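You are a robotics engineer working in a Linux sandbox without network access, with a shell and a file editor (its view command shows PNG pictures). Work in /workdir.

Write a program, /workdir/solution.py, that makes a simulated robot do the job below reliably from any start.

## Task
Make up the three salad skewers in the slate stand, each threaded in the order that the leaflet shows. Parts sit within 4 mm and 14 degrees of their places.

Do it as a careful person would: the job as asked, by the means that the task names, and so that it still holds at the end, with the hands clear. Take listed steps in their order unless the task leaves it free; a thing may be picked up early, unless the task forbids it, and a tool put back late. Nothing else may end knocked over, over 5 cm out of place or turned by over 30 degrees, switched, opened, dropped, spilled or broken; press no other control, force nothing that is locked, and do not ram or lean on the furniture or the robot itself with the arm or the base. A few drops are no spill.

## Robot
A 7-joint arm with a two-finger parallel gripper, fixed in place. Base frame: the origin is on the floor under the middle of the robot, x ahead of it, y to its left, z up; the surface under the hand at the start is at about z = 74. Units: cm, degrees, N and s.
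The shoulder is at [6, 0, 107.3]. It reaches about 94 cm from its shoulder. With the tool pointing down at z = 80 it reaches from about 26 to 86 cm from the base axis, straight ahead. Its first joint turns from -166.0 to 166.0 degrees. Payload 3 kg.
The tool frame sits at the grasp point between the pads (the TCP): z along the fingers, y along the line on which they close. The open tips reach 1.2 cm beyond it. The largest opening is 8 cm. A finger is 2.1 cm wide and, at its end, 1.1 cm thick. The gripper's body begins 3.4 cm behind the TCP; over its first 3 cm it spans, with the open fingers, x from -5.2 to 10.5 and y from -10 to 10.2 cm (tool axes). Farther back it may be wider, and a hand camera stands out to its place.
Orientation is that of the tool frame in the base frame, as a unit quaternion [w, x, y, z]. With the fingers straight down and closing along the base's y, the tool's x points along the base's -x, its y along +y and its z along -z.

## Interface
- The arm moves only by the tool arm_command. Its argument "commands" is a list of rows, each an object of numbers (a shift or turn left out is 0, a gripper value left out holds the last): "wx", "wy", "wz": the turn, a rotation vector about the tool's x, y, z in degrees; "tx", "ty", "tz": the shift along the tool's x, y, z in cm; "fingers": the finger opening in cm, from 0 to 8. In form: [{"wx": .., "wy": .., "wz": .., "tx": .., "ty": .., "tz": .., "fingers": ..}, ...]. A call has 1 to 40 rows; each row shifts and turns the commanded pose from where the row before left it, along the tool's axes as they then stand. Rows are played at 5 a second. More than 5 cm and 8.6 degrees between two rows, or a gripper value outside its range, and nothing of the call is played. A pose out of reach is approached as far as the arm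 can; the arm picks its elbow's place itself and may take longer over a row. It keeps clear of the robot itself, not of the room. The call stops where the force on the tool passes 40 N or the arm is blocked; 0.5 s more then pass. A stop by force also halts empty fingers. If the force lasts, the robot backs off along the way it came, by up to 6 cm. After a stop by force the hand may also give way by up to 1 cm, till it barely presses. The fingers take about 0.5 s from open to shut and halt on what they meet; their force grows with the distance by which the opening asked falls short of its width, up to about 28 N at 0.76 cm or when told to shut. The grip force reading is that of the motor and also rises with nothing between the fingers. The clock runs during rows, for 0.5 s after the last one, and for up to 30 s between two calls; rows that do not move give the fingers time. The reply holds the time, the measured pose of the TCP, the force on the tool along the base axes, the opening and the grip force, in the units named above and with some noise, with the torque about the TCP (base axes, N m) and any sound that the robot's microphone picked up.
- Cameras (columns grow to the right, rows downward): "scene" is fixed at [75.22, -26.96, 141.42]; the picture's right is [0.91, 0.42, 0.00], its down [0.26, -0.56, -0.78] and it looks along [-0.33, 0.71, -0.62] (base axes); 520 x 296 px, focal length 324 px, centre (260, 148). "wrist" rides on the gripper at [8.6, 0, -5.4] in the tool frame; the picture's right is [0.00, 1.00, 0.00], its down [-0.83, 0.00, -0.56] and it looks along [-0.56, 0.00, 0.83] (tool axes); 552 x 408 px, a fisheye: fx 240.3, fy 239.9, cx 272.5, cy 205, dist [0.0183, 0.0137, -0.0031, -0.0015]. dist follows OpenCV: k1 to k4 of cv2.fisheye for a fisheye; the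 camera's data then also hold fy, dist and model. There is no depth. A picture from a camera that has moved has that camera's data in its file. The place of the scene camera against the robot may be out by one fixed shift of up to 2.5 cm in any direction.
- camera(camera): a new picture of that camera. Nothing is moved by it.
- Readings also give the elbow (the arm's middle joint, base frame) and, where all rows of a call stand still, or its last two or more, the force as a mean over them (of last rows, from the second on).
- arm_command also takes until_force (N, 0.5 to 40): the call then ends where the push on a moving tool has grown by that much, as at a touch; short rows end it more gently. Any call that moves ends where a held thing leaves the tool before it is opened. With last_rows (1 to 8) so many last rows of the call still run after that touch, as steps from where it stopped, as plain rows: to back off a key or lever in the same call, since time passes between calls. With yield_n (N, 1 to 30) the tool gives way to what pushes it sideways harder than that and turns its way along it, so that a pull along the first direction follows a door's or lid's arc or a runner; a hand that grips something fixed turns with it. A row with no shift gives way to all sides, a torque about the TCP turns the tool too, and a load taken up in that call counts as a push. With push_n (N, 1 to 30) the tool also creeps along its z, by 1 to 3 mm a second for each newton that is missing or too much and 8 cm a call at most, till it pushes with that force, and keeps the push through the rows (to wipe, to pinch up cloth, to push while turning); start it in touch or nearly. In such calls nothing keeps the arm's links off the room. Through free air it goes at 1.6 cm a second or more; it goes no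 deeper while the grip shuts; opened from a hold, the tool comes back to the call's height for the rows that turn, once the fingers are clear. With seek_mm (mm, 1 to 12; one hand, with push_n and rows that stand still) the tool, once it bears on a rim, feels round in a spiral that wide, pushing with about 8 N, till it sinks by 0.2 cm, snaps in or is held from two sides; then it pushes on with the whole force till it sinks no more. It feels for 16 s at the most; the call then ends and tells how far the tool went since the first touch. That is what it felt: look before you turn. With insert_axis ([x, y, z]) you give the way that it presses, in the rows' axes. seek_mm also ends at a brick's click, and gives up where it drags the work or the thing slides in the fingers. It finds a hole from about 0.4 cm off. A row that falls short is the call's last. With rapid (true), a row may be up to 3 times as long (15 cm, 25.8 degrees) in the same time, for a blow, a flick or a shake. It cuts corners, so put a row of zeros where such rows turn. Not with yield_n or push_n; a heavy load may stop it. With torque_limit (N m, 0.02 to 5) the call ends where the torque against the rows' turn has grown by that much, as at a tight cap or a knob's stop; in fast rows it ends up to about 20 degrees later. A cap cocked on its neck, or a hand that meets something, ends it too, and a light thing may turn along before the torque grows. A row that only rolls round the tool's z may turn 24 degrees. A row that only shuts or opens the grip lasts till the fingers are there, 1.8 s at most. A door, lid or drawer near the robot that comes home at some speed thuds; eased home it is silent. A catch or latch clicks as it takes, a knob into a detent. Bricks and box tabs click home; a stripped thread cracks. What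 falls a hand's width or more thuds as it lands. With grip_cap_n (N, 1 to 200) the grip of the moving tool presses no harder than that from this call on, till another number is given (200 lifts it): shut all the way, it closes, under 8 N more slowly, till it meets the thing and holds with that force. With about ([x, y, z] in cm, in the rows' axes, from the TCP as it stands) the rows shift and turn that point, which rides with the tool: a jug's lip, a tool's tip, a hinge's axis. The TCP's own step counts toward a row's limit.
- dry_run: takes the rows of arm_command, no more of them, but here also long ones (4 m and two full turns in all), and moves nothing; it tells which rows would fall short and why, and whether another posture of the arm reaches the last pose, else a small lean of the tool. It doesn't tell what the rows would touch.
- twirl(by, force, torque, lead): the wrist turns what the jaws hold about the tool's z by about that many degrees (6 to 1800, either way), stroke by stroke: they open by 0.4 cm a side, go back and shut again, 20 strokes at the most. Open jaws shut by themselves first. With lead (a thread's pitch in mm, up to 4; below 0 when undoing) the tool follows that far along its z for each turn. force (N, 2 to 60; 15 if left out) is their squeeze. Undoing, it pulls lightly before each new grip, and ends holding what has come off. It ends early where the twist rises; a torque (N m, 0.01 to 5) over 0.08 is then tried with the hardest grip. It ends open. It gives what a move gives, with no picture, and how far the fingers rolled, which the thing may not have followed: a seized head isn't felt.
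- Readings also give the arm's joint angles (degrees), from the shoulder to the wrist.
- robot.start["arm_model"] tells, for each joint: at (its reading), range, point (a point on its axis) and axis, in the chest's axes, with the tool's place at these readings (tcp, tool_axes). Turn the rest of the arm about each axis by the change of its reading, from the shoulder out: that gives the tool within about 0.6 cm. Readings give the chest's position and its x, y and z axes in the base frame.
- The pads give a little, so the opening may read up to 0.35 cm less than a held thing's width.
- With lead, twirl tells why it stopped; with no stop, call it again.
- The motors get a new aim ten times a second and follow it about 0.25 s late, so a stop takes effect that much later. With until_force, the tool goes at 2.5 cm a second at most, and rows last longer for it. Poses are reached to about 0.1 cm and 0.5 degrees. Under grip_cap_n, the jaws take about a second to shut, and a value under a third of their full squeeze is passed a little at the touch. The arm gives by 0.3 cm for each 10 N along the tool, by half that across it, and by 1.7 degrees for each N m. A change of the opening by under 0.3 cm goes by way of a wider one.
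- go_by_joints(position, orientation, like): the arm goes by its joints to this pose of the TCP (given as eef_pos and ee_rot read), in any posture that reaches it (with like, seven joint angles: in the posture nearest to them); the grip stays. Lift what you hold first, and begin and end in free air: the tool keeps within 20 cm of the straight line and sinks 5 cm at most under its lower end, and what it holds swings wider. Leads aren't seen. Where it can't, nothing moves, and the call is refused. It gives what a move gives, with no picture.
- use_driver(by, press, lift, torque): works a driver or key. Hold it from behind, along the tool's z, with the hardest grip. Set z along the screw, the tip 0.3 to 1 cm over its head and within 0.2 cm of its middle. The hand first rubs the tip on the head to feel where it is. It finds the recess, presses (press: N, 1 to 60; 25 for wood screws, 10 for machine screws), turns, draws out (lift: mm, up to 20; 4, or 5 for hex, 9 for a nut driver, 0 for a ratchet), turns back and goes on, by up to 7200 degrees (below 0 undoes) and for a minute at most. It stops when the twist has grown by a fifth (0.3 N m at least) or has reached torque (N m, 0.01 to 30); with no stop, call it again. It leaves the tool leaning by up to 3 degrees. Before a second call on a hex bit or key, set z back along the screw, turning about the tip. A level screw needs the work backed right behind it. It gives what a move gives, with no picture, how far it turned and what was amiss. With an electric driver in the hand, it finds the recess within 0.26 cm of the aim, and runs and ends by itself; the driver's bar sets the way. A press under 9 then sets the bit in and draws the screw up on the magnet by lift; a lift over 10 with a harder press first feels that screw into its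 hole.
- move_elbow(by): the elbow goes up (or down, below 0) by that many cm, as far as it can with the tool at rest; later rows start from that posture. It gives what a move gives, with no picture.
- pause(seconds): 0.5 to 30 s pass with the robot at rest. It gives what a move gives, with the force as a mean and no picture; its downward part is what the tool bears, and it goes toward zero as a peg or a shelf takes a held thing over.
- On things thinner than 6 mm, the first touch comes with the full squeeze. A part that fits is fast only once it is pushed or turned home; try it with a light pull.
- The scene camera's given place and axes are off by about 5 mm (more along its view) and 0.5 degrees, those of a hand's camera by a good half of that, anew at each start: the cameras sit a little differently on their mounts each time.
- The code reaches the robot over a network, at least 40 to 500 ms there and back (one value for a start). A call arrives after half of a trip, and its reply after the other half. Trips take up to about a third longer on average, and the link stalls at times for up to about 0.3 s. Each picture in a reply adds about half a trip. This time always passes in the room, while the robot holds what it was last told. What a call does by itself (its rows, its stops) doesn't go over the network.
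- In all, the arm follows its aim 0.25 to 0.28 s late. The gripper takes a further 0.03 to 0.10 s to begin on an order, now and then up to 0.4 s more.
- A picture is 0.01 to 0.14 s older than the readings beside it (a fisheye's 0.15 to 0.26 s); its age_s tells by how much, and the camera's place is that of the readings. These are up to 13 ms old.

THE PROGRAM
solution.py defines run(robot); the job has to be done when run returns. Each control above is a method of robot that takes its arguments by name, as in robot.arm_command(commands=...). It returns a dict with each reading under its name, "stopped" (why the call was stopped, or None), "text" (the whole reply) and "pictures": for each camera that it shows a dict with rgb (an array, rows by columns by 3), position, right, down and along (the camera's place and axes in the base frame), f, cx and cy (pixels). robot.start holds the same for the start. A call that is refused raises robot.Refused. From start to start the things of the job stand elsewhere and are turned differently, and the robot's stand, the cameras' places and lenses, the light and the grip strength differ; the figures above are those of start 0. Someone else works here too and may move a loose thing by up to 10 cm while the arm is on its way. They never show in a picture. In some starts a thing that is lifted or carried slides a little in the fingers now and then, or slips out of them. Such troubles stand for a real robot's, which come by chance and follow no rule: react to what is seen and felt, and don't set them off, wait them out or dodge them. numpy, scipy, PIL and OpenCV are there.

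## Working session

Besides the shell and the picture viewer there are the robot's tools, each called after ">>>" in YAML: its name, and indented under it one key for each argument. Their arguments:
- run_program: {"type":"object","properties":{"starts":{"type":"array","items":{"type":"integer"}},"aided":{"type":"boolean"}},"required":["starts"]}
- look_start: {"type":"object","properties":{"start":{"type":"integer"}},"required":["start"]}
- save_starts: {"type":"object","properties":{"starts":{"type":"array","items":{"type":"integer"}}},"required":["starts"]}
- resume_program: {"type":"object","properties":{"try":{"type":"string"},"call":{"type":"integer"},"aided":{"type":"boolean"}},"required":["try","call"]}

Start 0 reads:
clock: 0.0
eef_pos: [38.93, 37.84, 108.83]
ee_rot: [0.0, 0.0, 1.0, 0.0]
wrist_force: [0.0, -0.1, 0.3]
torque: [0.05, -0.02, -0.01]
finger_gap: 7.99
grip_force: 0.2
joint angles: [47.4, -8.6, 1.5, 125.8, 0.2, 62.8, 48.8]
elbow: [8.33, 2.76, 140.0]
chest position: [0.01, -0.02, 107.29]
chest axes: [[1.0, 0.0, 0.0], [0.0, 1.0, 0.0], [0.0, 0.0, 1.0]]
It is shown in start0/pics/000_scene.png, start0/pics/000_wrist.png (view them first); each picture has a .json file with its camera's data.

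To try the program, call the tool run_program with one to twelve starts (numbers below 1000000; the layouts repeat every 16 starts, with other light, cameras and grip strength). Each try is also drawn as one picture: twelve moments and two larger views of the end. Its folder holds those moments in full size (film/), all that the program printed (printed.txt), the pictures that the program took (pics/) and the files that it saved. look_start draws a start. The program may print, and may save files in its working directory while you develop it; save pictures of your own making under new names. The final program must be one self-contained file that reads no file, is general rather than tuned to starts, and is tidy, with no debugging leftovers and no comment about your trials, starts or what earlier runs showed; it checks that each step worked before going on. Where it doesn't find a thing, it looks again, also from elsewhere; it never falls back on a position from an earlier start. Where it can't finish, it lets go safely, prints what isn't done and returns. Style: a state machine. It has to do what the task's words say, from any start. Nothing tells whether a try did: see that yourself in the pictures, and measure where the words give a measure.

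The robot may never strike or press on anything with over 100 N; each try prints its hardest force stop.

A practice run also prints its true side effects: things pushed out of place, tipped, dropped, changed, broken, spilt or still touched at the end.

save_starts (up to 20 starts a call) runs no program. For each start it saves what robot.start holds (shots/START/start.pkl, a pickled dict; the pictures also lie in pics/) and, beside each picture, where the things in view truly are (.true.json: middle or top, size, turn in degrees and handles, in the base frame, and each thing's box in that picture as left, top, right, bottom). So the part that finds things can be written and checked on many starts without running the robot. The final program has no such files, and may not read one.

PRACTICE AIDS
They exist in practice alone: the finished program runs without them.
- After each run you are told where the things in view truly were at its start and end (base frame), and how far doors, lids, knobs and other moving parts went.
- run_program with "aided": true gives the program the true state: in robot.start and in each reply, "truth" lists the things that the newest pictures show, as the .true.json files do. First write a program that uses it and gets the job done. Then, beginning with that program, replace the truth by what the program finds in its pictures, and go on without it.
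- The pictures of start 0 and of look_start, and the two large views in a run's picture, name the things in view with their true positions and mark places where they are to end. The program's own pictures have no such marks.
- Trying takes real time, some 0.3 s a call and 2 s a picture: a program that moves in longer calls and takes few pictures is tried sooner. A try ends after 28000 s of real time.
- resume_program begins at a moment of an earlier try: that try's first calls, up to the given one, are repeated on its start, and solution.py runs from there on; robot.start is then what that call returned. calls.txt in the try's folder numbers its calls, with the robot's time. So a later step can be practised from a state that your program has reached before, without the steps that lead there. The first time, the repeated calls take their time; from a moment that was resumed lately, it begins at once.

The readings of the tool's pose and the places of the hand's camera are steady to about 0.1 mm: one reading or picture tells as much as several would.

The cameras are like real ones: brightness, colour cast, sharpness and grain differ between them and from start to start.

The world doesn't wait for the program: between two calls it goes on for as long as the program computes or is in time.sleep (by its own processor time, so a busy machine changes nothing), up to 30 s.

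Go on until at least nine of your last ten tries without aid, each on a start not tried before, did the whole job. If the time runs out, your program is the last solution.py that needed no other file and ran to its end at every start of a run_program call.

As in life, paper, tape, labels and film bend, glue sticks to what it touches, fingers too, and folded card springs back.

```bash
cd /workdir; ls -laR . | head -50; cat start0/pics/*.json; nproc; free -g; python3 -c "import cv2, scipy, numpy; print(cv2.__version__, scipy.__version__, numpy.__version__)"; pip list 2>/dev/null | head -80
```

```text
.:
total 16
drwxr-xr-x  4 agent agent 4096 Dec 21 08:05 .
drwxr-xr-x 22 root  root  4096 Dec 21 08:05 ..
drwxr-xr-x  2 agent agent 4096 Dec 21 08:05 pics
drwxr-xr-x  3 agent agent 4096 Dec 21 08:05 start0

./pics:
total 8
drwxr-xr-x 2 agent agent 4096 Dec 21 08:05 .
drwxr-xr-x 4 agent agent 4096 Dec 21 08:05 ..

./start0:
total 12
drwxr-xr-x 3 agent agent 4096 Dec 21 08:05 .
drwxr-xr-x 4 agent agent 4096 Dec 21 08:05 ..
drwxr-xr-x 2 agent agent 4096 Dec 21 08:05 pics

./start0/pics:
total 556
drwxr-xr-x 2 agent agent   4096 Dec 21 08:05 .
drwxr-xr-x 3 agent agent   4096 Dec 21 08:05 ..
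-rw-r--r-- 1 agent agent    196 Jan  1  1970 000_scene.json
-rw-r--r-- 1 agent agent 236908 Jan  1  1970 000_scene.png
-rw-r--r-- 1 agent agent    268 Jan  1  1970 000_wrist.json
-rw-r--r-- 1 agent agent 315117 Jan  1  1970 000_wrist.png
{"position": [75.22, -26.96, 141.42], "right": [0.9097, 0.4153, 0.0], "down": [0.2575, -0.5639, -0.7846], "along": [-0.3259, 0.7138, -0.6199], "f": 324.2, "cx": 260.0, "cy": 148.0, "age_s": 0.069}{"position": [30.37, 37.76, 114.2], "right": [0.0002, 1.0, -0.0013], "down": [0.826, 0.0005, 0.5637], "along": [0.5637, -0.0011, -0.826], "f": 240.3, "cx": 272.5, "cy": 205.0, "fy": 239.9, "dist": [0.0183, 0.0137, -0.0031, -0.0015], "model": "fisheye", "age_s": 0.231}2
               total        used        free      shared  buff/cache   available
Mem:               3           0           3           0           0           3
Swap:              0           0           0
4.12.0 1.16.1 2.3.5
```

View /workdir/start0/pics/000_scene.png

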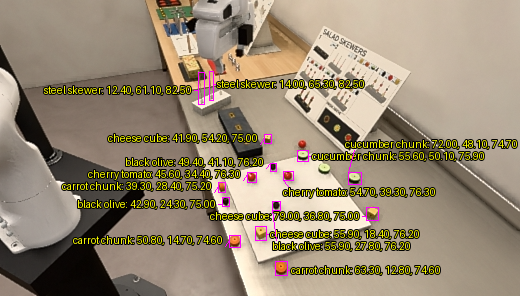

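View /workdir/start0/pics/000_wrist.png

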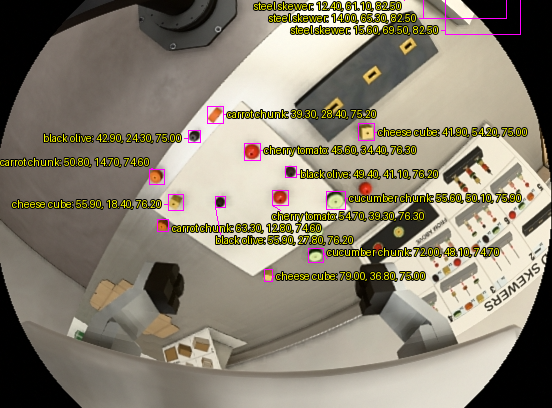

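>>> save_starts:
  starts: [0,1,2,3,4,5,6,7,8,9,10,11,12,13,14,15]

```text
shots/0: start.pkl, pics/000_scene.true.json, pics/000_wrist.true.json
shots/1: start.pkl, pics/000_scene.true.json, pics/000_wrist.true.json
shots/2: start.pkl, pics/000_scene.true.json, pics/000_wrist.true.json
shots/3: start.pkl, pics/000_scene.true.json, pics/000_wrist.true.json
shots/4: start.pkl, pics/000_scene.true.json, pics/000_wrist.true.json
shots/5: start.pkl, pics/000_scene.true.json, pics/000_wrist.true.json
shots/6: start.pkl, pics/000_scene.true.json, pics/000_wrist.true.json
shots/7: start.pkl, pics/000_scene.true.json, pics/000_wrist.true.json
shots/8: start.pkl, pics/000_scene.true.json, pics/000_wrist.true.json
shots/9: start.pkl, pics/000_scene.true.json, pics/000_wrist.true.json
shots/10: start.pkl, pics/000_scene.true.json, pics/000_wrist.true.json
shots/11: start.pkl, pics/000_scene.true.json, pics/000_wrist.true.json
shots/12: start.pkl, pics/000_scene.true.json, pics/000_wrist.true.json
shots/13: start.pkl, pics/000_scene.true.json, pics/000_wrist.true.json
shots/14: start.pkl, pics/000_scene.true.json, pics/000_wrist.true.json
shots/15: start.pkl, pics/000_scene.true.json, pics/000_wrist.true.json
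```

>>> look_start:
  start: 1

```text
clock: 0.0
eef_pos: [28.46, 46.21, 104.72]
ee_rot: [0.0, 0.0, 1.0, 0.0]
wrist_force: [-0.1, 0.6, 0.2]
torque: [0.01, 0.0, 0.0]
finger_gap: 8.02
grip_force: 0.1
joint angles: [62.3, -4.3, 1.7, 127.3, 0.1, 57.0, 64.0]
elbow: [8.59, 5.47, 139.28]
chest position: [0.01, 0.01, 107.3]
chest axes: [[1.0, 0.0, 0.0], [0.0, 1.0, 0.0], [0.0, 0.0, 1.0]]
pictures: runs/002_start1/pics/000_scene.png, runs/002_start1/pics/000_wrist.png
```

```bash
cd /workdir; ls -R shots/0 runs; cat shots/0/pics/000_scene.true.json; echo; cat shots/0/pics/000_wrist.true.json; python3 -c "
import pickle
d=pickle.load(open('shots/0/start.pkl','rb'))
for k,v in d.items():
    if k=='pictures':
        for c,p in v.items(): print(c,{a:(b.shape if a=='rgb' else b) for a,b in p.items()})
    else: print(k,v)
"
```

```text
runs:
002_start1

runs/002_start1:
pics

runs/002_start1/pics:
000_scene.json
000_scene.png
000_wrist.json
000_wrist.png

shots/0:
pics
start.pkl

shots/0/pics:
000_scene.json
000_scene.png
000_scene.true.json
000_wrist.json
000_wrist.png
000_wrist.true.json
{"time_s": 0.0, "things": [{"name": "steel skewer", "centre": [12.4, 61.1, 82.5], "size": [1.2, 0.3, 15.0], "yaw": 69.0, "tilt": 0, "foot_top_z": [75.0, 90.0], "box": [198, 72, 204, 104]}, {"name": "steel skewer", "centre": [14.0, 65.3, 82.5], "size": [1.2, 0.3, 15.0], "yaw": 69.0, "tilt": 0, "foot_top_z": [75.0, 90.0], "box": [209, 71, 213, 100]}, {"name": "steel skewer", "centre": [15.6, 69.5, 82.5], "size": [1.2, 0.3, 15.0], "yaw": 69.0, "tilt": 0, "foot_top_z": [75.0, 90.0]}, {"name": "cucumber chunk", "centre": [55.6, 50.1, 75.9], "size": [3.4, 3.4, 1.4], "yaw": -80.0, "tilt": 0, "foot_top_z": [75.2, 76.6], "box": [297, 150, 308, 161]}, {"name": "cheese cube", "centre": [79.0, 36.8, 75.0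], "size": [2.0, 2.0, 2.0], "yaw": 164.0, "tilt": 90, "foot_top_z": [74.0, 76.0], "box": [366, 207, 378, 220]}, {"name": "cherry tomato", "centre": [54.7, 39.3, 76.3], "size": [2.6, 2.6, 2.3], "yaw": -171.0, "tilt": 0, "foot_top_z": [75.2, 77.5], "box": [283, 171, 293, 180]}, {"name": "carrot chunk", "centre": [50.8, 14.7, 74.6], "size": [2.6, 2.6, 1.3], "yaw": -68.0, "tilt": 0, "foot_top_z": [74.0, 75.3], "box": [229, 235, 240, 247]}, {"name": "black olive", "centre": [49.4, 41.1, 76.2], "size": [1.9, 1.9, 2.1], "yaw": -125.0, "tilt": 0, "foot_top_z": [75.2, 77.3], "box": [270, 163, 276, 171]}, {"name": "carrot chunk", "centre": [63.3, 12.8, 74.6], "size": [2.6, 2.6, 1.3], "yaw": -3.0, "tilt": 0, "foot_top_z": [74.0, 75.3], "box": [275, 261, 287, 275]}, {"name": "cherry tomato", "centre": [45.6, 34.4, 76.3], "size": [2.6, 2.6, 2.3], "yaw": -79.0, "tilt": 0, "foot_top_z": [75.2, 77.5], "box": [247, 172, 256, 182]}, {"name": "cucumber chunk", "centre": [72.0, 48.1, 74.7], "size": [3.4, 3.4, 1.4], "yaw": 110.0, "tilt": 0, "foot_top_z": [74.0, 75.4], "box": [348, 172, 361, 184]}, {"name": "black olive", "centre": [42.9, 24.3, 75.0], "size": [1.9, 1.9, 2.1], "yaw": 156.0, "tilt": 0, "foot_top_z": [74.0, 76.1], "box": [222, 197, 229, 206]}, {"name": "cheese cube", "centre": [41.9, 54.2, 75.0], "size": [2.0, 2.0, 2.0], "yaw": 12.0, "tilt": 0, "foot_top_z": [74.0, 76.0], "box": [264, 134, 271, 143]}, {"name": "cheese cube", "centre": [55.9, 18.4, 76.2], "size": [2.0, 2.0, 2.0], "yaw": -35.0, "tilt": 0, "foot_top_z": [75.2, 77.2], "box": [255, 226, 266, 240]}, {"name": "black olive", "centre": [55.9, 27.8, 76.2], "size": [1.9, 1.9, 2.1], "yaw": 175.0, "tilt": 0, "foot_top_z": [75.2, 77.3], "box": [272, 201, 280, 210]}, {"name": "carrot chunk", "centre": [39.3, 28.4, 75.2], "size":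 [2.6, 2.6, 1.3], "yaw": -42.0, "tilt": 90, "foot_top_z": [73.5, 76.9], "box": [218, 182, 225, 192]}]}
{"time_s": 0.0, "things": [{"name": "steel skewer", "centre": [12.4, 61.1, 82.5], "size": [1.2, 0.3, 15.0], "yaw": 69.0, "tilt": 0, "foot_top_z": [75.0, 90.0], "box": [408, -55, 465, -12]}, {"name": "steel skewer", "centre": [14.0, 65.3, 82.5], "size": [1.2, 0.3, 15.0], "yaw": 69.0, "tilt": 0, "foot_top_z": [75.0, 90.0], "box": [423, -50, 506, 18]}, {"name": "steel skewer", "centre": [15.6, 69.5, 82.5], "size": [1.2, 0.3, 15.0], "yaw": 69.0, "tilt": 0, "foot_top_z": [75.0, 90.0], "box": [445, -31, 520, 34]}, {"name": "cucumber chunk", "centre": [55.6, 50.1, 75.9], "size": [3.4, 3.4, 1.4], "yaw": -80.0, "tilt": 0, "foot_top_z": [75.2, 76.6], "box": [326, 191, 345, 209]}, {"name": "cheese cube", "centre": [79.0, 36.8, 75.0], "size": [2.0, 2.0, 2.0], "yaw": 164.0, "tilt": 90, "foot_top_z": [74.0, 76.0], "box": [264, 269, 272, 281]}, {"name": "cherry tomato", "centre": [54.7, 39.3, 76.3], "size": [2.6, 2.6, 2.3], "yaw": -171.0, "tilt": 0, "foot_top_z": [75.2, 77.5], "box": [272, 190, 288, 205]}, {"name": "carrot chunk", "centre": [50.8, 14.7, 74.6], "size": [2.6, 2.6, 1.3], "yaw": -68.0, "tilt": 0, "foot_top_z": [74.0, 75.3], "box": [149, 169, 164, 184]}, {"name": "black olive", "centre": [49.4, 41.1, 76.2], "size": [1.9, 1.9, 2.1], "yaw": -125.0, "tilt": 0, "foot_top_z": [75.2, 77.3], "box": [285, 166, 296, 177]}, {"name": "carrot chunk", "centre": [63.3, 12.8, 74.6], "size": [2.6, 2.6, 1.3], "yaw": -3.0, "tilt": 0, "foot_top_z": [74.0, 75.3], "box": [157, 219, 168, 231]}, {"name": "cherry tomato", "centre": [45.6, 34.4, 76.3], "size": [2.6, 2.6, 2.3], "yaw": -79.0, "tilt": 0, "foot_top_z": [75.2, 77.5], "box": [244, 143, 260, 160]}, {"name": "cucumber chunk", "centre": [72.0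, 48.1, 74.7], "size": [3.4, 3.4, 1.4], "yaw": 110.0, "tilt": 0, "foot_top_z": [74.0, 75.4], "box": [308, 248, 323, 262]}, {"name": "black olive", "centre": [42.9, 24.3, 75.0], "size": [1.9, 1.9, 2.1], "yaw": 156.0, "tilt": 0, "foot_top_z": [74.0, 76.1], "box": [188, 130, 200, 142]}, {"name": "cheese cube", "centre": [41.9, 54.2, 75.0], "size": [2.0, 2.0, 2.0], "yaw": 12.0, "tilt": 0, "foot_top_z": [74.0, 76.0], "box": [358, 123, 374, 140]}, {"name": "cheese cube", "centre": [55.9, 18.4, 76.2], "size": [2.0, 2.0, 2.0], "yaw": -35.0, "tilt": 0, "foot_top_z": [75.2, 77.2], "box": [168, 194, 183, 210]}, {"name": "black olive", "centre": [55.9, 27.8, 76.2], "size": [1.9, 1.9, 2.1], "yaw": 175.0, "tilt": 0, "foot_top_z": [75.2, 77.3], "box": [215, 196, 225, 207]}, {"name": "carrot chunk", "centre": [39.3, 28.4, 75.2], "size": [2.6, 2.6, 1.3], "yaw": -42.0, "tilt": 90, "foot_top_z": [73.5, 76.9], "box": [207, 106, 223, 123]}]}stopped None
text clock: 0.0
eef_pos: [38.93, 37.84, 108.83]
ee_rot: [0.0, 0.0, 1.0, 0.0]
wrist_force: [0.0, -0.1, 0.3]
torque: [0.05, -0.02, -0.01]
finger_gap: 7.99
grip_force: 0.2
joint angles: [47.4, -8.6, 1.5, 125.8, 0.2, 62.8, 48.8]
elbow: [8.33, 2.76, 140.0]
chest position: [0.01, -0.02, 107.29]
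chest axes: [[1.0, 0.0, 0.0], [0.0, 1.0, 0.0], [0.0, 0.0, 1.0]]
clock 0.0
eef_pos [38.93, 37.84, 108.83]
ee_rot [0.0, 0.0, 1.0, 0.0]
wrist_force [0.0, -0.1, 0.3]
torque [0.05, -0.02, -0.01]
finger_gap 7.99
grip_force 0.2
joint angles [47.4, -8.6, 1.5, 125.8, 0.2, 62.8, 48.8]
elbow [8.33, 2.76, 140.0]
chest position [0.01, -0.02, 107.29]
chest axes [[1.0, 0.0, 0.0], [0.0, 1.0, 0.0], [0.0, 0.0, 1.0]]
scene {'position': array([ 75.22, -26.96, 141.42]), 'right': array([0.9097, 0.4153, 0.    ]), 'down': array([ 0.2575, -0.5639, -0.7846]), 'along': array([-0.3259,  0.7138, -0.6199]), 'f': 324.2, 'cx': 260.0, 'cy': 148.0, 'age_s': 0.069, 'rgb': (296, 520, 3)}
wrist {'position': array([ 30.37,  37.76, 114.2 ]), 'right': array([ 2.0e-04,  1.0e+00, -1.3e-03]), 'down': array([8.260e-01, 5.000e-04, 5.637e-01]), 'along': array([ 0.5637, -0.0011, -0.826 ]), 'f': 240.3, 'cx': 272.5, 'cy': 205.0, 'fy': 239.9, 'dist': array([ 0.0183,  0.0137, -0.0031, -0.0015]), 'model': 'fisheye', 'age_s': 0.231, 'rgb': (408, 552, 3)}
arm_model {'at': [47.39, -8.58, 1.5, 125.81, 0.25, 62.76, 48.76], 'range': [[-164.0, 164.0], [-99.0, 99.0], [-164.0, 164.0], [6.0, 174.0], [-164.0, 164.0], [-33.0, 179.0], [-209.0, 119.0]], 'point': [[6.0, 0.0, 0.0], [6.0, 0.0, 0.0], [2.81, -3.47, 31.25], [8.17, 2.68, 32.48], [33.14, 31.22, 22.24], [33.14, 31.22, 22.24], [38.94, 37.83, 11.54]], 'axis': [[0.0, 0.0, 1.0], [-0.736, 0.677, 0.0], [-0.101, -0.1098, 0.9888], [-0.7533, 0.6577, -0.0039], [0.5861, 0.6686, -0.4577], [-0.752, 0.6592, -0.0001], [0.0001, 0.0, -1.0]], 'slides': [False, False, False, False, False, False, False], 'tcp': [38.94, 37.83, 1.54], 'tool_axes': [[-1.0, 0.0, -0.0001], [0.0, 1.0, 0.0], [0.0001, 0.0, -1.0]]}
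```

View /workdir/runs/002_start1/pics/000_scene.png

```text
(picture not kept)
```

```bash
cd /workdir; mkdir -p v; cat > tile.py <<'E'
import sys,cv2,numpy as np
def tile(files,out,cols=2,scale=1.0,labels=None):
    ims=[cv2.imread(f) if isinstance(f,str) else f for f in files]
    ims=[cv2.resize(i,None,fx=scale,fy=scale,interpolation=cv2.INTER_CUBIC) for i in ims]
    h=max(i.shape[0] for i in ims);w=max(i.shape[1] for i in ims)
    rows=(len(ims)+cols-1)//cols
    T=np.zeros((rows*h,cols*w,3),np.uint8)
    for k,i in enumerate(ims):
        r,c=divmod(k,cols);T[r*h:r*h+i.shape[0],c*w:c*w+i.shape[1]]=i
        cv2.putText(T,str(labels[k] if labels else k),(c*w+3,r*h+16),0,0.55,(255,0,255),2)
    cv2.imwrite(out,T)
if __name__=='__main__':
    tile(sys.argv[4:],sys.argv[1],int(sys.argv[2]),float(sys.argv[3]))
E
python3 tile.py v/a.png 3 1.0 $(for i in 0 1 2 3 4 5 6 7 8 9 10 11 12 13 14 15; do echo shots/$i/pics/000_scene.png; done)
python3 tile.py v/b.png 4 0.9 $(for i in 0 1 2 3 4 5 6 7 8 9 10 11 12 13 14 15; do echo shots/$i/pics/000_wrist.png; done)
python3 tile.py v/c.png 1 3 shots/0/pics/000_scene.png
```

```text
(no output)
```

View /workdir/v/a.png

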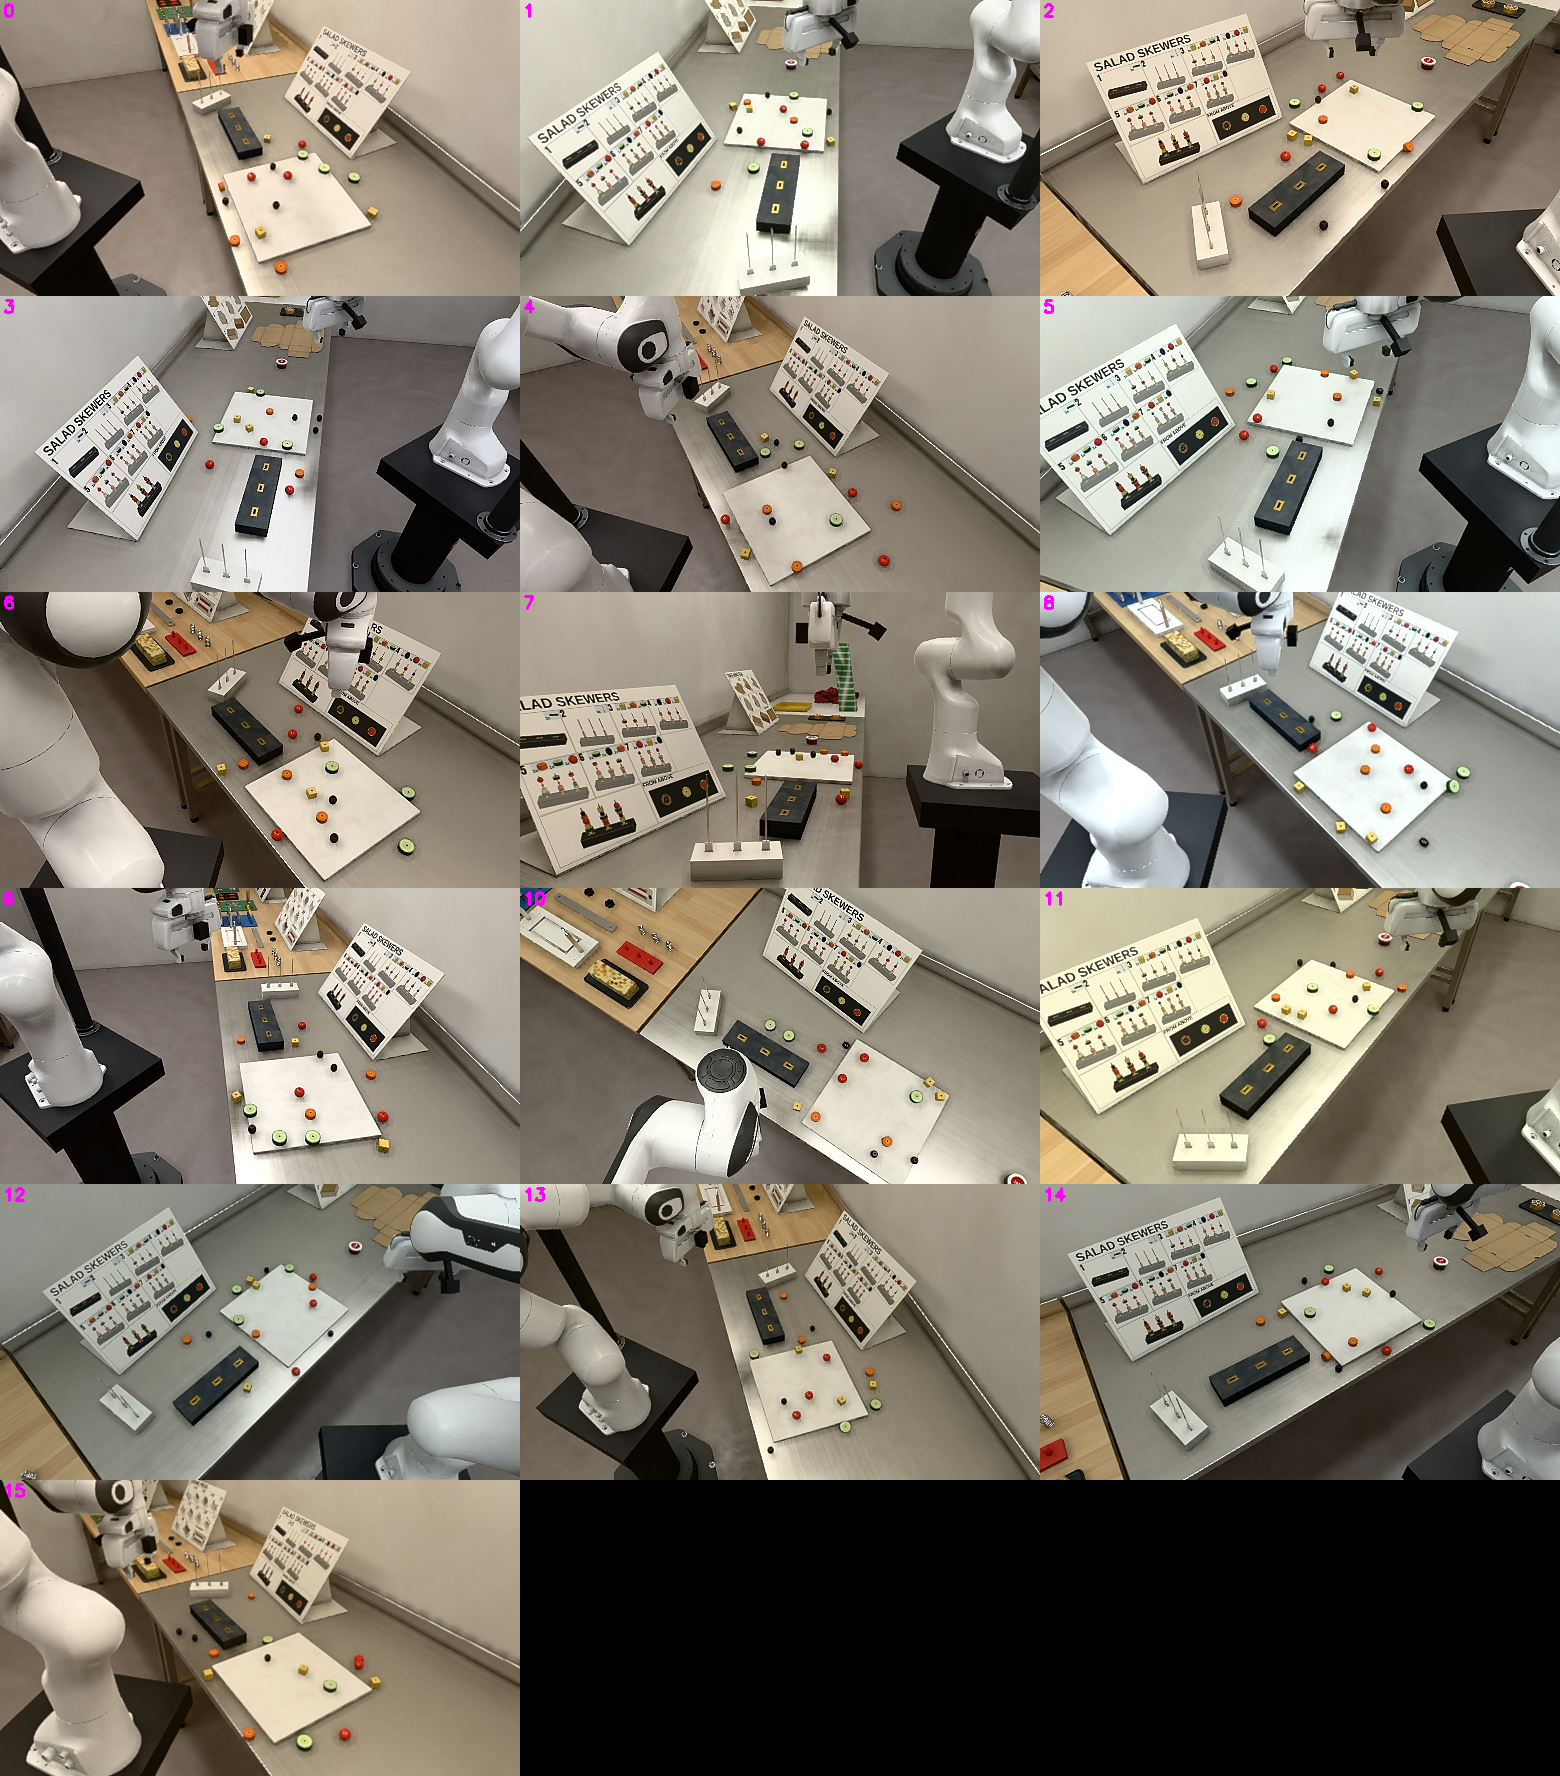

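View /workdir/v/b.png

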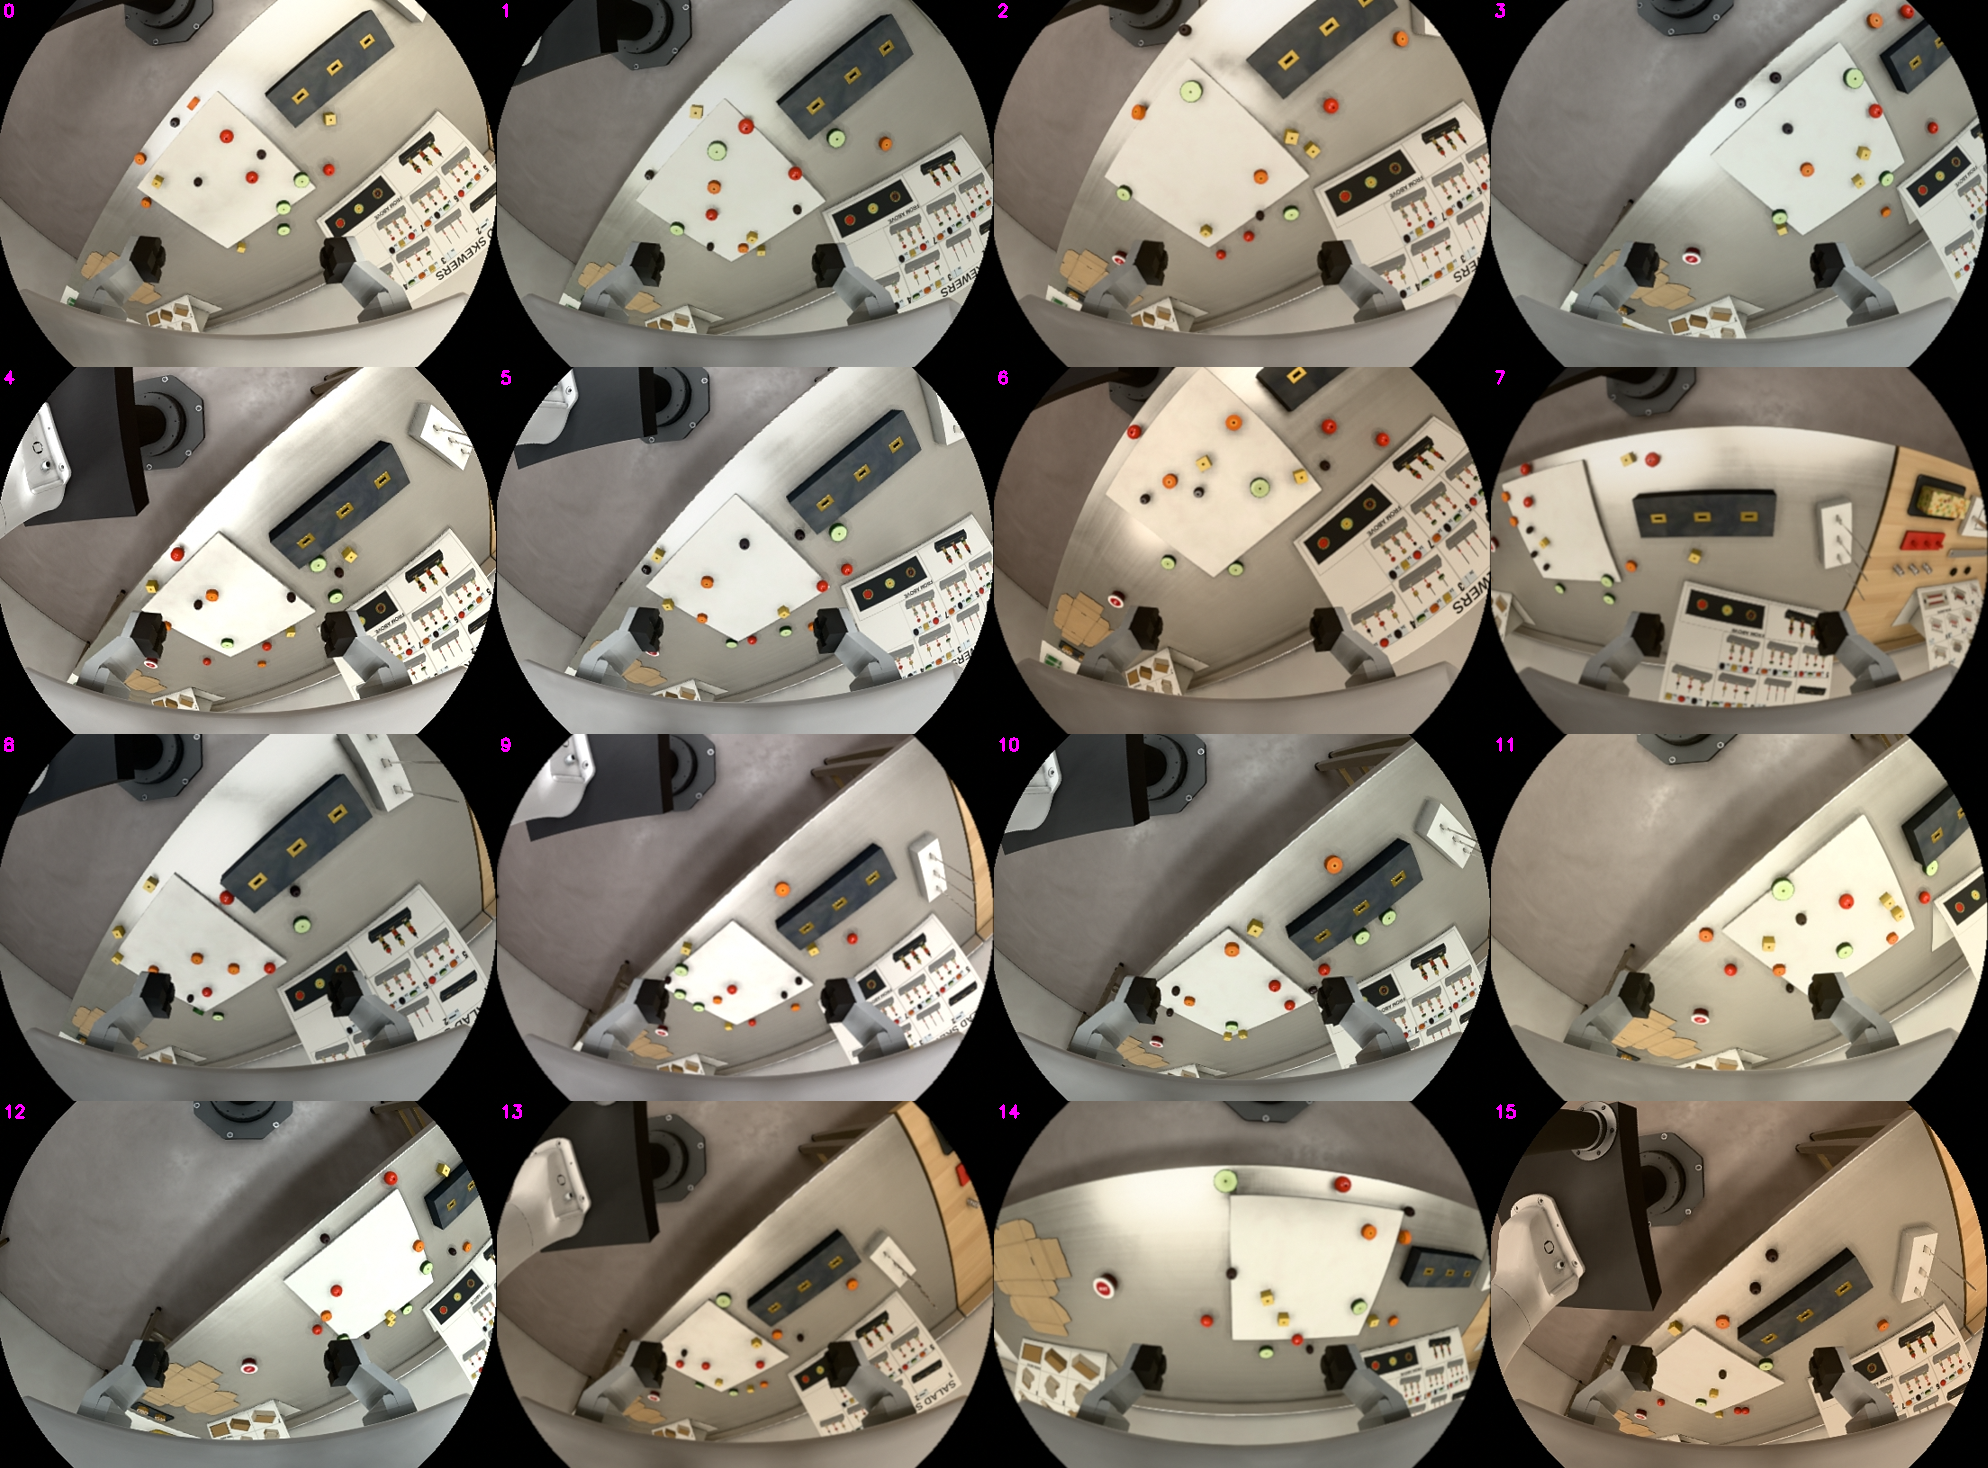

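View /workdir/v/c.png

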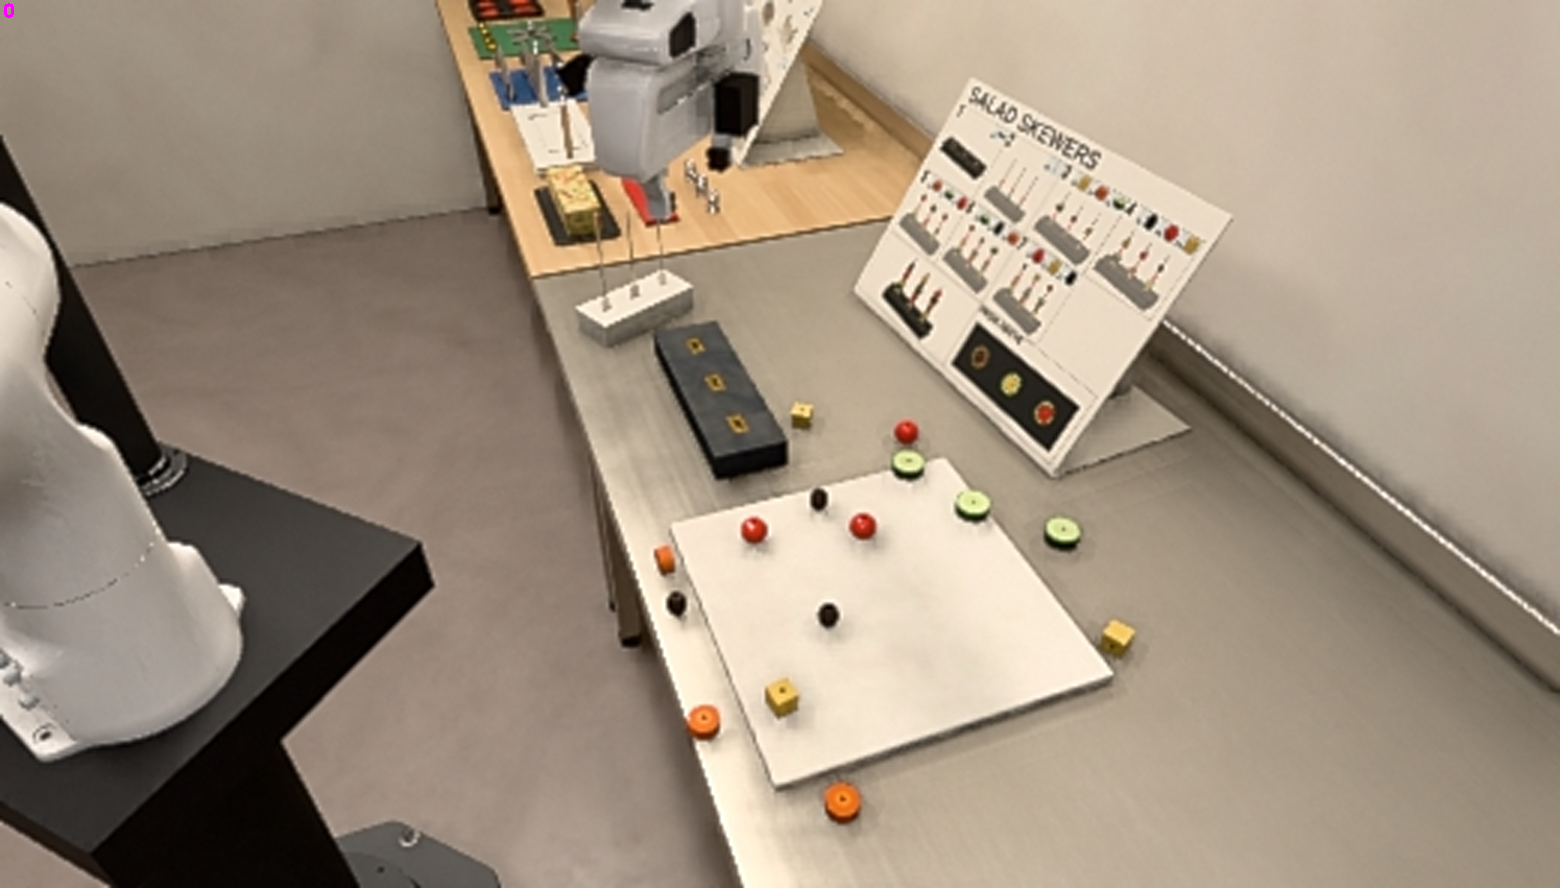

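```bash
cd /workdir; python3 -c "
import json,pickle
for s in range(16):
    d=pickle.load(open(f'shots/{s}/start.pkl','rb'))
    T={}
    for c in ('scene','wrist'):
        for t in json.load(open(f'shots/{s}/pics/000_{c}.true.json'))['things']:
            T[(t['name'],tuple(t['centre']))]=t
    print('==',s,d['eef_pos'],d['ee_rot'],'n',len(T),'scene',d['pictures']['scene']['position'],d['pictures']['scene']['f'],'wf',d['pictures']['wrist']['f'], d['chest position'], d['arm_model']['point'][0])
    print('   ',[(t['centre'],t['yaw']) for t in T.values() if 'skewer' in t['name']])
    print('   tilted',[(t['name'],t['centre'],t['yaw'],t['tilt']) for t in T.values() if t['tilt']!=0], set(t['name'] for t in T.values())-{'steel skewer','cucumber chunk','cheese cube','cherry tomato','carrot chunk','black olive'})
"
```

```text
== 0 [38.93, 37.84, 108.83] [0.0, 0.0, 1.0, 0.0] n 16 scene [ 75.22 -26.96 141.42] 324.2 wf 240.3 [0.01, -0.02, 107.29] [6.0, 0.0, 0.0]
    [([12.4, 61.1, 82.5], 69.0), ([14.0, 65.3, 82.5], 69.0), ([15.6, 69.5, 82.5], 69.0)]
   tilted [('cheese cube', [79.0, 36.8, 75.0], 164.0, 90), ('carrot chunk', [39.3, 28.4, 75.2], -42.0, 90)] set()
== 1 [28.46, 46.21, 104.72] [0.0, 0.0, 1.0, 0.0] n 16 scene [-31.48 101.61 142.55] 366.6 wf 240.3 [0.01, 0.01, 107.3] [6.0, 0.0, 0.0]
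    [([1.0, 75.4, 82.5], 64.0), ([2.9, 79.5, 82.5], 64.0), ([4.9, 83.5, 82.5], 64.0)]
   tilted [] set()
== 2 [38.42, 40.72, 103.68] [0.0, 0.0, 1.0, 0.0] n 16 scene [-38.12  59.39 145.98] 406.6 wf 240.3 [0.01, 0.01, 107.31] [6.0, 0.0, 0.0]
    [([9.5, 71.8, 82.5], 11.0), ([13.9, 72.6, 82.5], 11.0), ([18.3, 73.5, 82.5], 11.0)]
   tilted [('carrot chunk', [38.2, 23.4, 75.3], 126.0, 38)] set()
== 3 [42.29, 23.6, 104.54] [0.0, 0.0, 1.0, 0.0] n 16 scene [-26.92  93.32 147.22] 333.4 wf 240.3 [0.01, -0.01, 107.31] [6.0, 0.0, 0.0]
    [([4.9, 76.8, 82.5], 42.0), ([8.3, 79.8, 82.5], 42.0), ([11.7, 82.8, 82.5], 42.0)]
   tilted [('black olive', [41.4, 24.3, 75.0], 68.0, 180), ('cheese cube', [69.9, 34.3, 75.0], 98.0, 90)] set()
== 4 [10.21, 40.73, 101.63] [0.0, 0.0, 1.0, 0.0] n 16 scene [ 50.84 -13.89 153.31] 326.4 wf 240.3 [0.01, 0.01, 107.28] [6.0, 0.0, 0.0]
    [([-2.0, 71.3, 82.5], 77.0), ([-1.0, 75.7, 82.5], 77.0), ([0.1, 80.1, 82.5], 77.0)]
   tilted [('cherry tomato', [23.9, 28.4, 75.2], 140.0, 90)] set()
== 5 [23.64, 37.24, 103.35] [0.0, 0.0, 1.0, 0.0] n 16 scene [-37.33  83.66 149.07] 406.6 wf 240.3 [-0.0, -0.0, 107.29] [6.0, 0.0, 0.0]
    [([1.5, 71.5, 82.5], 31.0), ([5.3, 73.8, 82.5], 31.0), ([9.2, 76.0, 82.5], 31.0)]
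   tilted [('black olive', [42.8, 16.8, 74.9], 132.0, 90)] set()
== 6 [36.64, 42.3, 106.59] [0.0, 0.0, 1.0, 0.0] n 16 scene [ 33.46 -22.33 152.46] 397.2 wf 240.3 [-0.01, -0.0, 107.31] [6.0, 0.0, 0.0]
    [([2.8, 71.7, 82.5], 73.0), ([4.2, 76.0, 82.5], 73.0), ([5.5, 80.2, 82.5], 73.0)]
   tilted [] set()
== 7 [38.22, 40.92, 105.46] [0.0, 0.0, 1.0, 0.0] n 16 scene [ 31.87 116.49 108.01] 406.6 wf 240.3 [0.02, -0.01, 107.29] [6.0, 0.0, 0.0]
    [([44.9, 59.2, 82.5], 16.0), ([49.2, 60.5, 82.5], 16.0), ([53.5, 61.7, 82.5], 16.0)]
   tilted [] set()
== 8 [28.24, 42.15, 102.61] [0.0, 0.0, 1.0, 0.0] n 16 scene [ 41.4  -32.04 154.83] 373.6 wf 240.3 [-0.01, 0.01, 107.32] [6.0, 0.0, 0.0]
    [([10.2, 59.0, 82.5], 38.0), ([13.7, 61.8, 82.5], 38.0), ([17.2, 64.5, 82.5], 38.0)]
   tilted [('cherry tomato', [38.0, 38.7, 75.3], -18.0, 138), ('black olive', [65.4, 12.2, 74.9], 43.0, 90)] set()
== 9 [21.45, 34.82, 104.86] [0.0, 0.0, 1.0, 0.0] n 16 scene [ 83.41 -22.31 140.7 ] 333.6 wf 240.3 [0.0, 0.0, 107.29] [6.0, 0.0, 0.0]
    [([20.1, 72.0, 82.5], 40.0), ([23.5, 74.9, 82.5], 40.0), ([26.9, 77.8, 82.5], 40.0)]
   tilted [('cheese cube', [80.7, 30.2, 75.0], 112.0, 90)] set()
== 10 [20.41, 36.77, 99.08] [0.0, 0.0, 1.0, 0.0] n 16 scene [ 26.17  19.24 175.3 ] 362.8 wf 240.3 [0.01, 0.0, 107.3] [6.0, 0.0, 0.0]
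    [([12.6, 69.0, 82.5], 73.0), ([14.0, 73.3, 82.5], 73.0), ([15.3, 77.6, 82.5], 73.0)]
   tilted [('black olive', [52.3, 54.2, 74.9], 33.0, 90)] set()
== 11 [43.74, 20.99, 99.5] [0.0, 0.0, 1.0, 0.0] n 16 scene [-34.4   64.22 148.44] 406.6 wf 240.3 [-0.02, 0.0, 107.31] [6.0, 0.0, 0.0]
    [([11.9, 69.3, 82.5], 79.0), ([12.7, 73.7, 82.5], 79.0), ([13.6, 78.1, 82.5], 79.0)]
   tilted [('cherry tomato', [68.1, 20.3, 75.2], -85.0, 113)] set()
== 12 [39.14, 0.49, 106.32] [0.0, 0.0, 1.0, 0.0] n 16 scene [-12.8   38.79 162.34] 341.5 wf 240.3 [0.01, 0.01, 107.28] [6.0, 0.0, 0.0]
    [([18.6, 69.8, 82.5], 53.0), ([21.3, 73.4, 82.5], 53.0), ([24.0, 77.0, 82.5], 53.0)]
   tilted [] set()
== 13 [8.7, 40.5, 107.54] [0.0, 0.0, 1.0, 0.0] n 16 scene [ 76.07 -26.65 182.57] 384.7 wf 240.3 [-0.0, 0.01, 107.29] [6.0, 0.0, 0.0]
    [([16.5, 70.0, 82.5], 58.0), ([18.9, 73.8, 82.5], 58.0), ([21.3, 77.6, 82.5], 58.0)]
   tilted [] set()
== 14 [47.19, -11.24, 101.29] [0.0, -0.001, 1.0, 0.001] n 16 scene [  1.78  60.69 152.29] 364.7 wf 240.3 [-0.01, -0.01, 107.3] [6.0, 0.0, 0.0]
    [([48.3, 56.7, 82.5], 13.0), ([52.7, 57.7, 82.5], 13.0), ([57.1, 58.7, 82.5], 13.0)]
   tilted [('cherry tomato', [68.7, -18.0, 75.3], -130.0, 138), ('carrot chunk', [49.2, 18.7, 75.2], 6.0, 90)] set()
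== 15 [-1.62, 37.42, 98.76] [0.0, 0.0, 1.0, 0.0] n 16 scene [ 49.8  -37.92 136.42] 342.3 wf 240.3 [0.0, -0.01, 107.3] [6.0, 0.0, 0.0]
    [([0.0, 69.8, 82.5], 15.0), ([4.3, 71.0, 82.5], 15.0), ([8.7, 72.1, 82.5], 15.0)]
   tilted [('cherry tomato', [55.2, 13.5, 75.2], -148.0, 67), ('cheese cube', [19.7, 25.7, 75.0], 36.0, 90)] set()
```

```bash
cd /workdir; cat > geo.py <<'E'
import numpy as np, cv2, json, pickle
from scipy.spatial.transform import Rotation as Rot
class Cam:
    def __init__(s,p):
        s.rgb=p.get('rgb'); s.o=np.array(p['position'],float)
        R=np.array([p['right'],p['down'],p['along']],float).T
        u,_,vt=np.linalg.svd(R); s.R=u@vt
        s.fx=p['f']; s.fy=p.get('fy',p['f']); s.cx=p['cx']; s.cy=p['cy']
        s.k=np.array(p['dist'],float) if p.get('model')=='fisheye' else None
    def proj(s,P):
        q=(np.asarray(P,float)-s.o)@s.R
        if s.k is None:
            z=np.maximum(q[...,2],1e-6); a,b=q[...,0]/z,q[...,1]/z
        else:
            r=np.hypot(q[...,0],q[...,1])+1e-12; t=np.arctan2(r,q[...,2]); t2=t*t
            d=t*(1+t2*(s.k[0]+t2*(s.k[1]+t2*(s.k[2]+t2*s.k[3])))); a,b=q[...,0]*d/r,q[...,1]*d/r
        return np.stack([s.fx*a+s.cx,s.fy*b+s.cy],-1)
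    def ray(s,uv):
        uv=np.asarray(uv,float); a=(uv[...,0]-s.cx)/s.fx; b=(uv[...,1]-s.cy)/s.fy
        if s.k is None: q=np.stack([a,b,np.ones_like(a)],-1)
        else:
            d=np.hypot(a,b)+1e-12; t=d.copy()
            for _ in range(6):
                t2=t*t; t=d/(1+t2*(s.k[0]+t2*(s.k[1]+t2*(s.k[2]+t2*s.k[3]))))
            q=np.stack([np.sin(t)*a/d,np.sin(t)*b/d,np.cos(t)],-1)
        q=q@s.R.T
        return q/np.linalg.norm(q,axis=-1,keepdims=True)
    def onz(s,uv,z):
        r=s.ray(uv); return s.o+r*((z-s.o[2])/r[...,2])[...,None]
def tri(cams,uvs):
    A=np.zeros((3,3));b=np.zeros(3)
    for c,uv in zip(cams,uvs):
        r=c.ray(uv);M=np.eye(3)-np.outer(r,r);A+=M;b+=M@c.o
    return np.linalg.solve(A,b)
def load(path):
    p=json.load(open(path.replace('.png','.json')));p['rgb']=cv2.imread(path)[...,::-1].copy();return Cam(p)
E
python3 -c "
from geo import *
c=load('shots/0/pics/000_scene.png');w=load('shots/0/pics/000_wrist.png')
np.set_printoptions(precision=1,suppress=True)
a=c.onz([853/3,293/3],74);b=c.onz([1057/3,477/3],74);print(a,b,np.linalg.norm(a-b))
print('stand',c.onz([[695/3,345/3],[715/3,382/3],[738/3,423/3]],77))
print(tri([c,w],[[715/3,382/3],[373,75]]),tri([c,w],[[738/3,423/3],[334,106]]),tri([c,w],[[695/3,345/3],[408,46]]))
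# top corners
u=(b-a)/np.linalg.norm(b-a)
for base,uv in ((a,[972/3,78/3]),(b,[1233/3,217/3])):
    r=c.ray(uv);t=((base-c.o)@u)/(r@u);print(c.o+t*r)
"

```

```text
[34.9 85.7 74. ] [69.2 57.8 74. ] 44.162874065884665
stand [[23.7 60.7 77. ]
 [29.7 54.7 77. ]
 [35.6 48.7 77. ]]
[31.3 52.1 79.2] [36.7 46.7 78.7] [26.1 56.9 79.9]
[ 45.   98.1 101.1]
[ 78.7  69.5 100.9]
```

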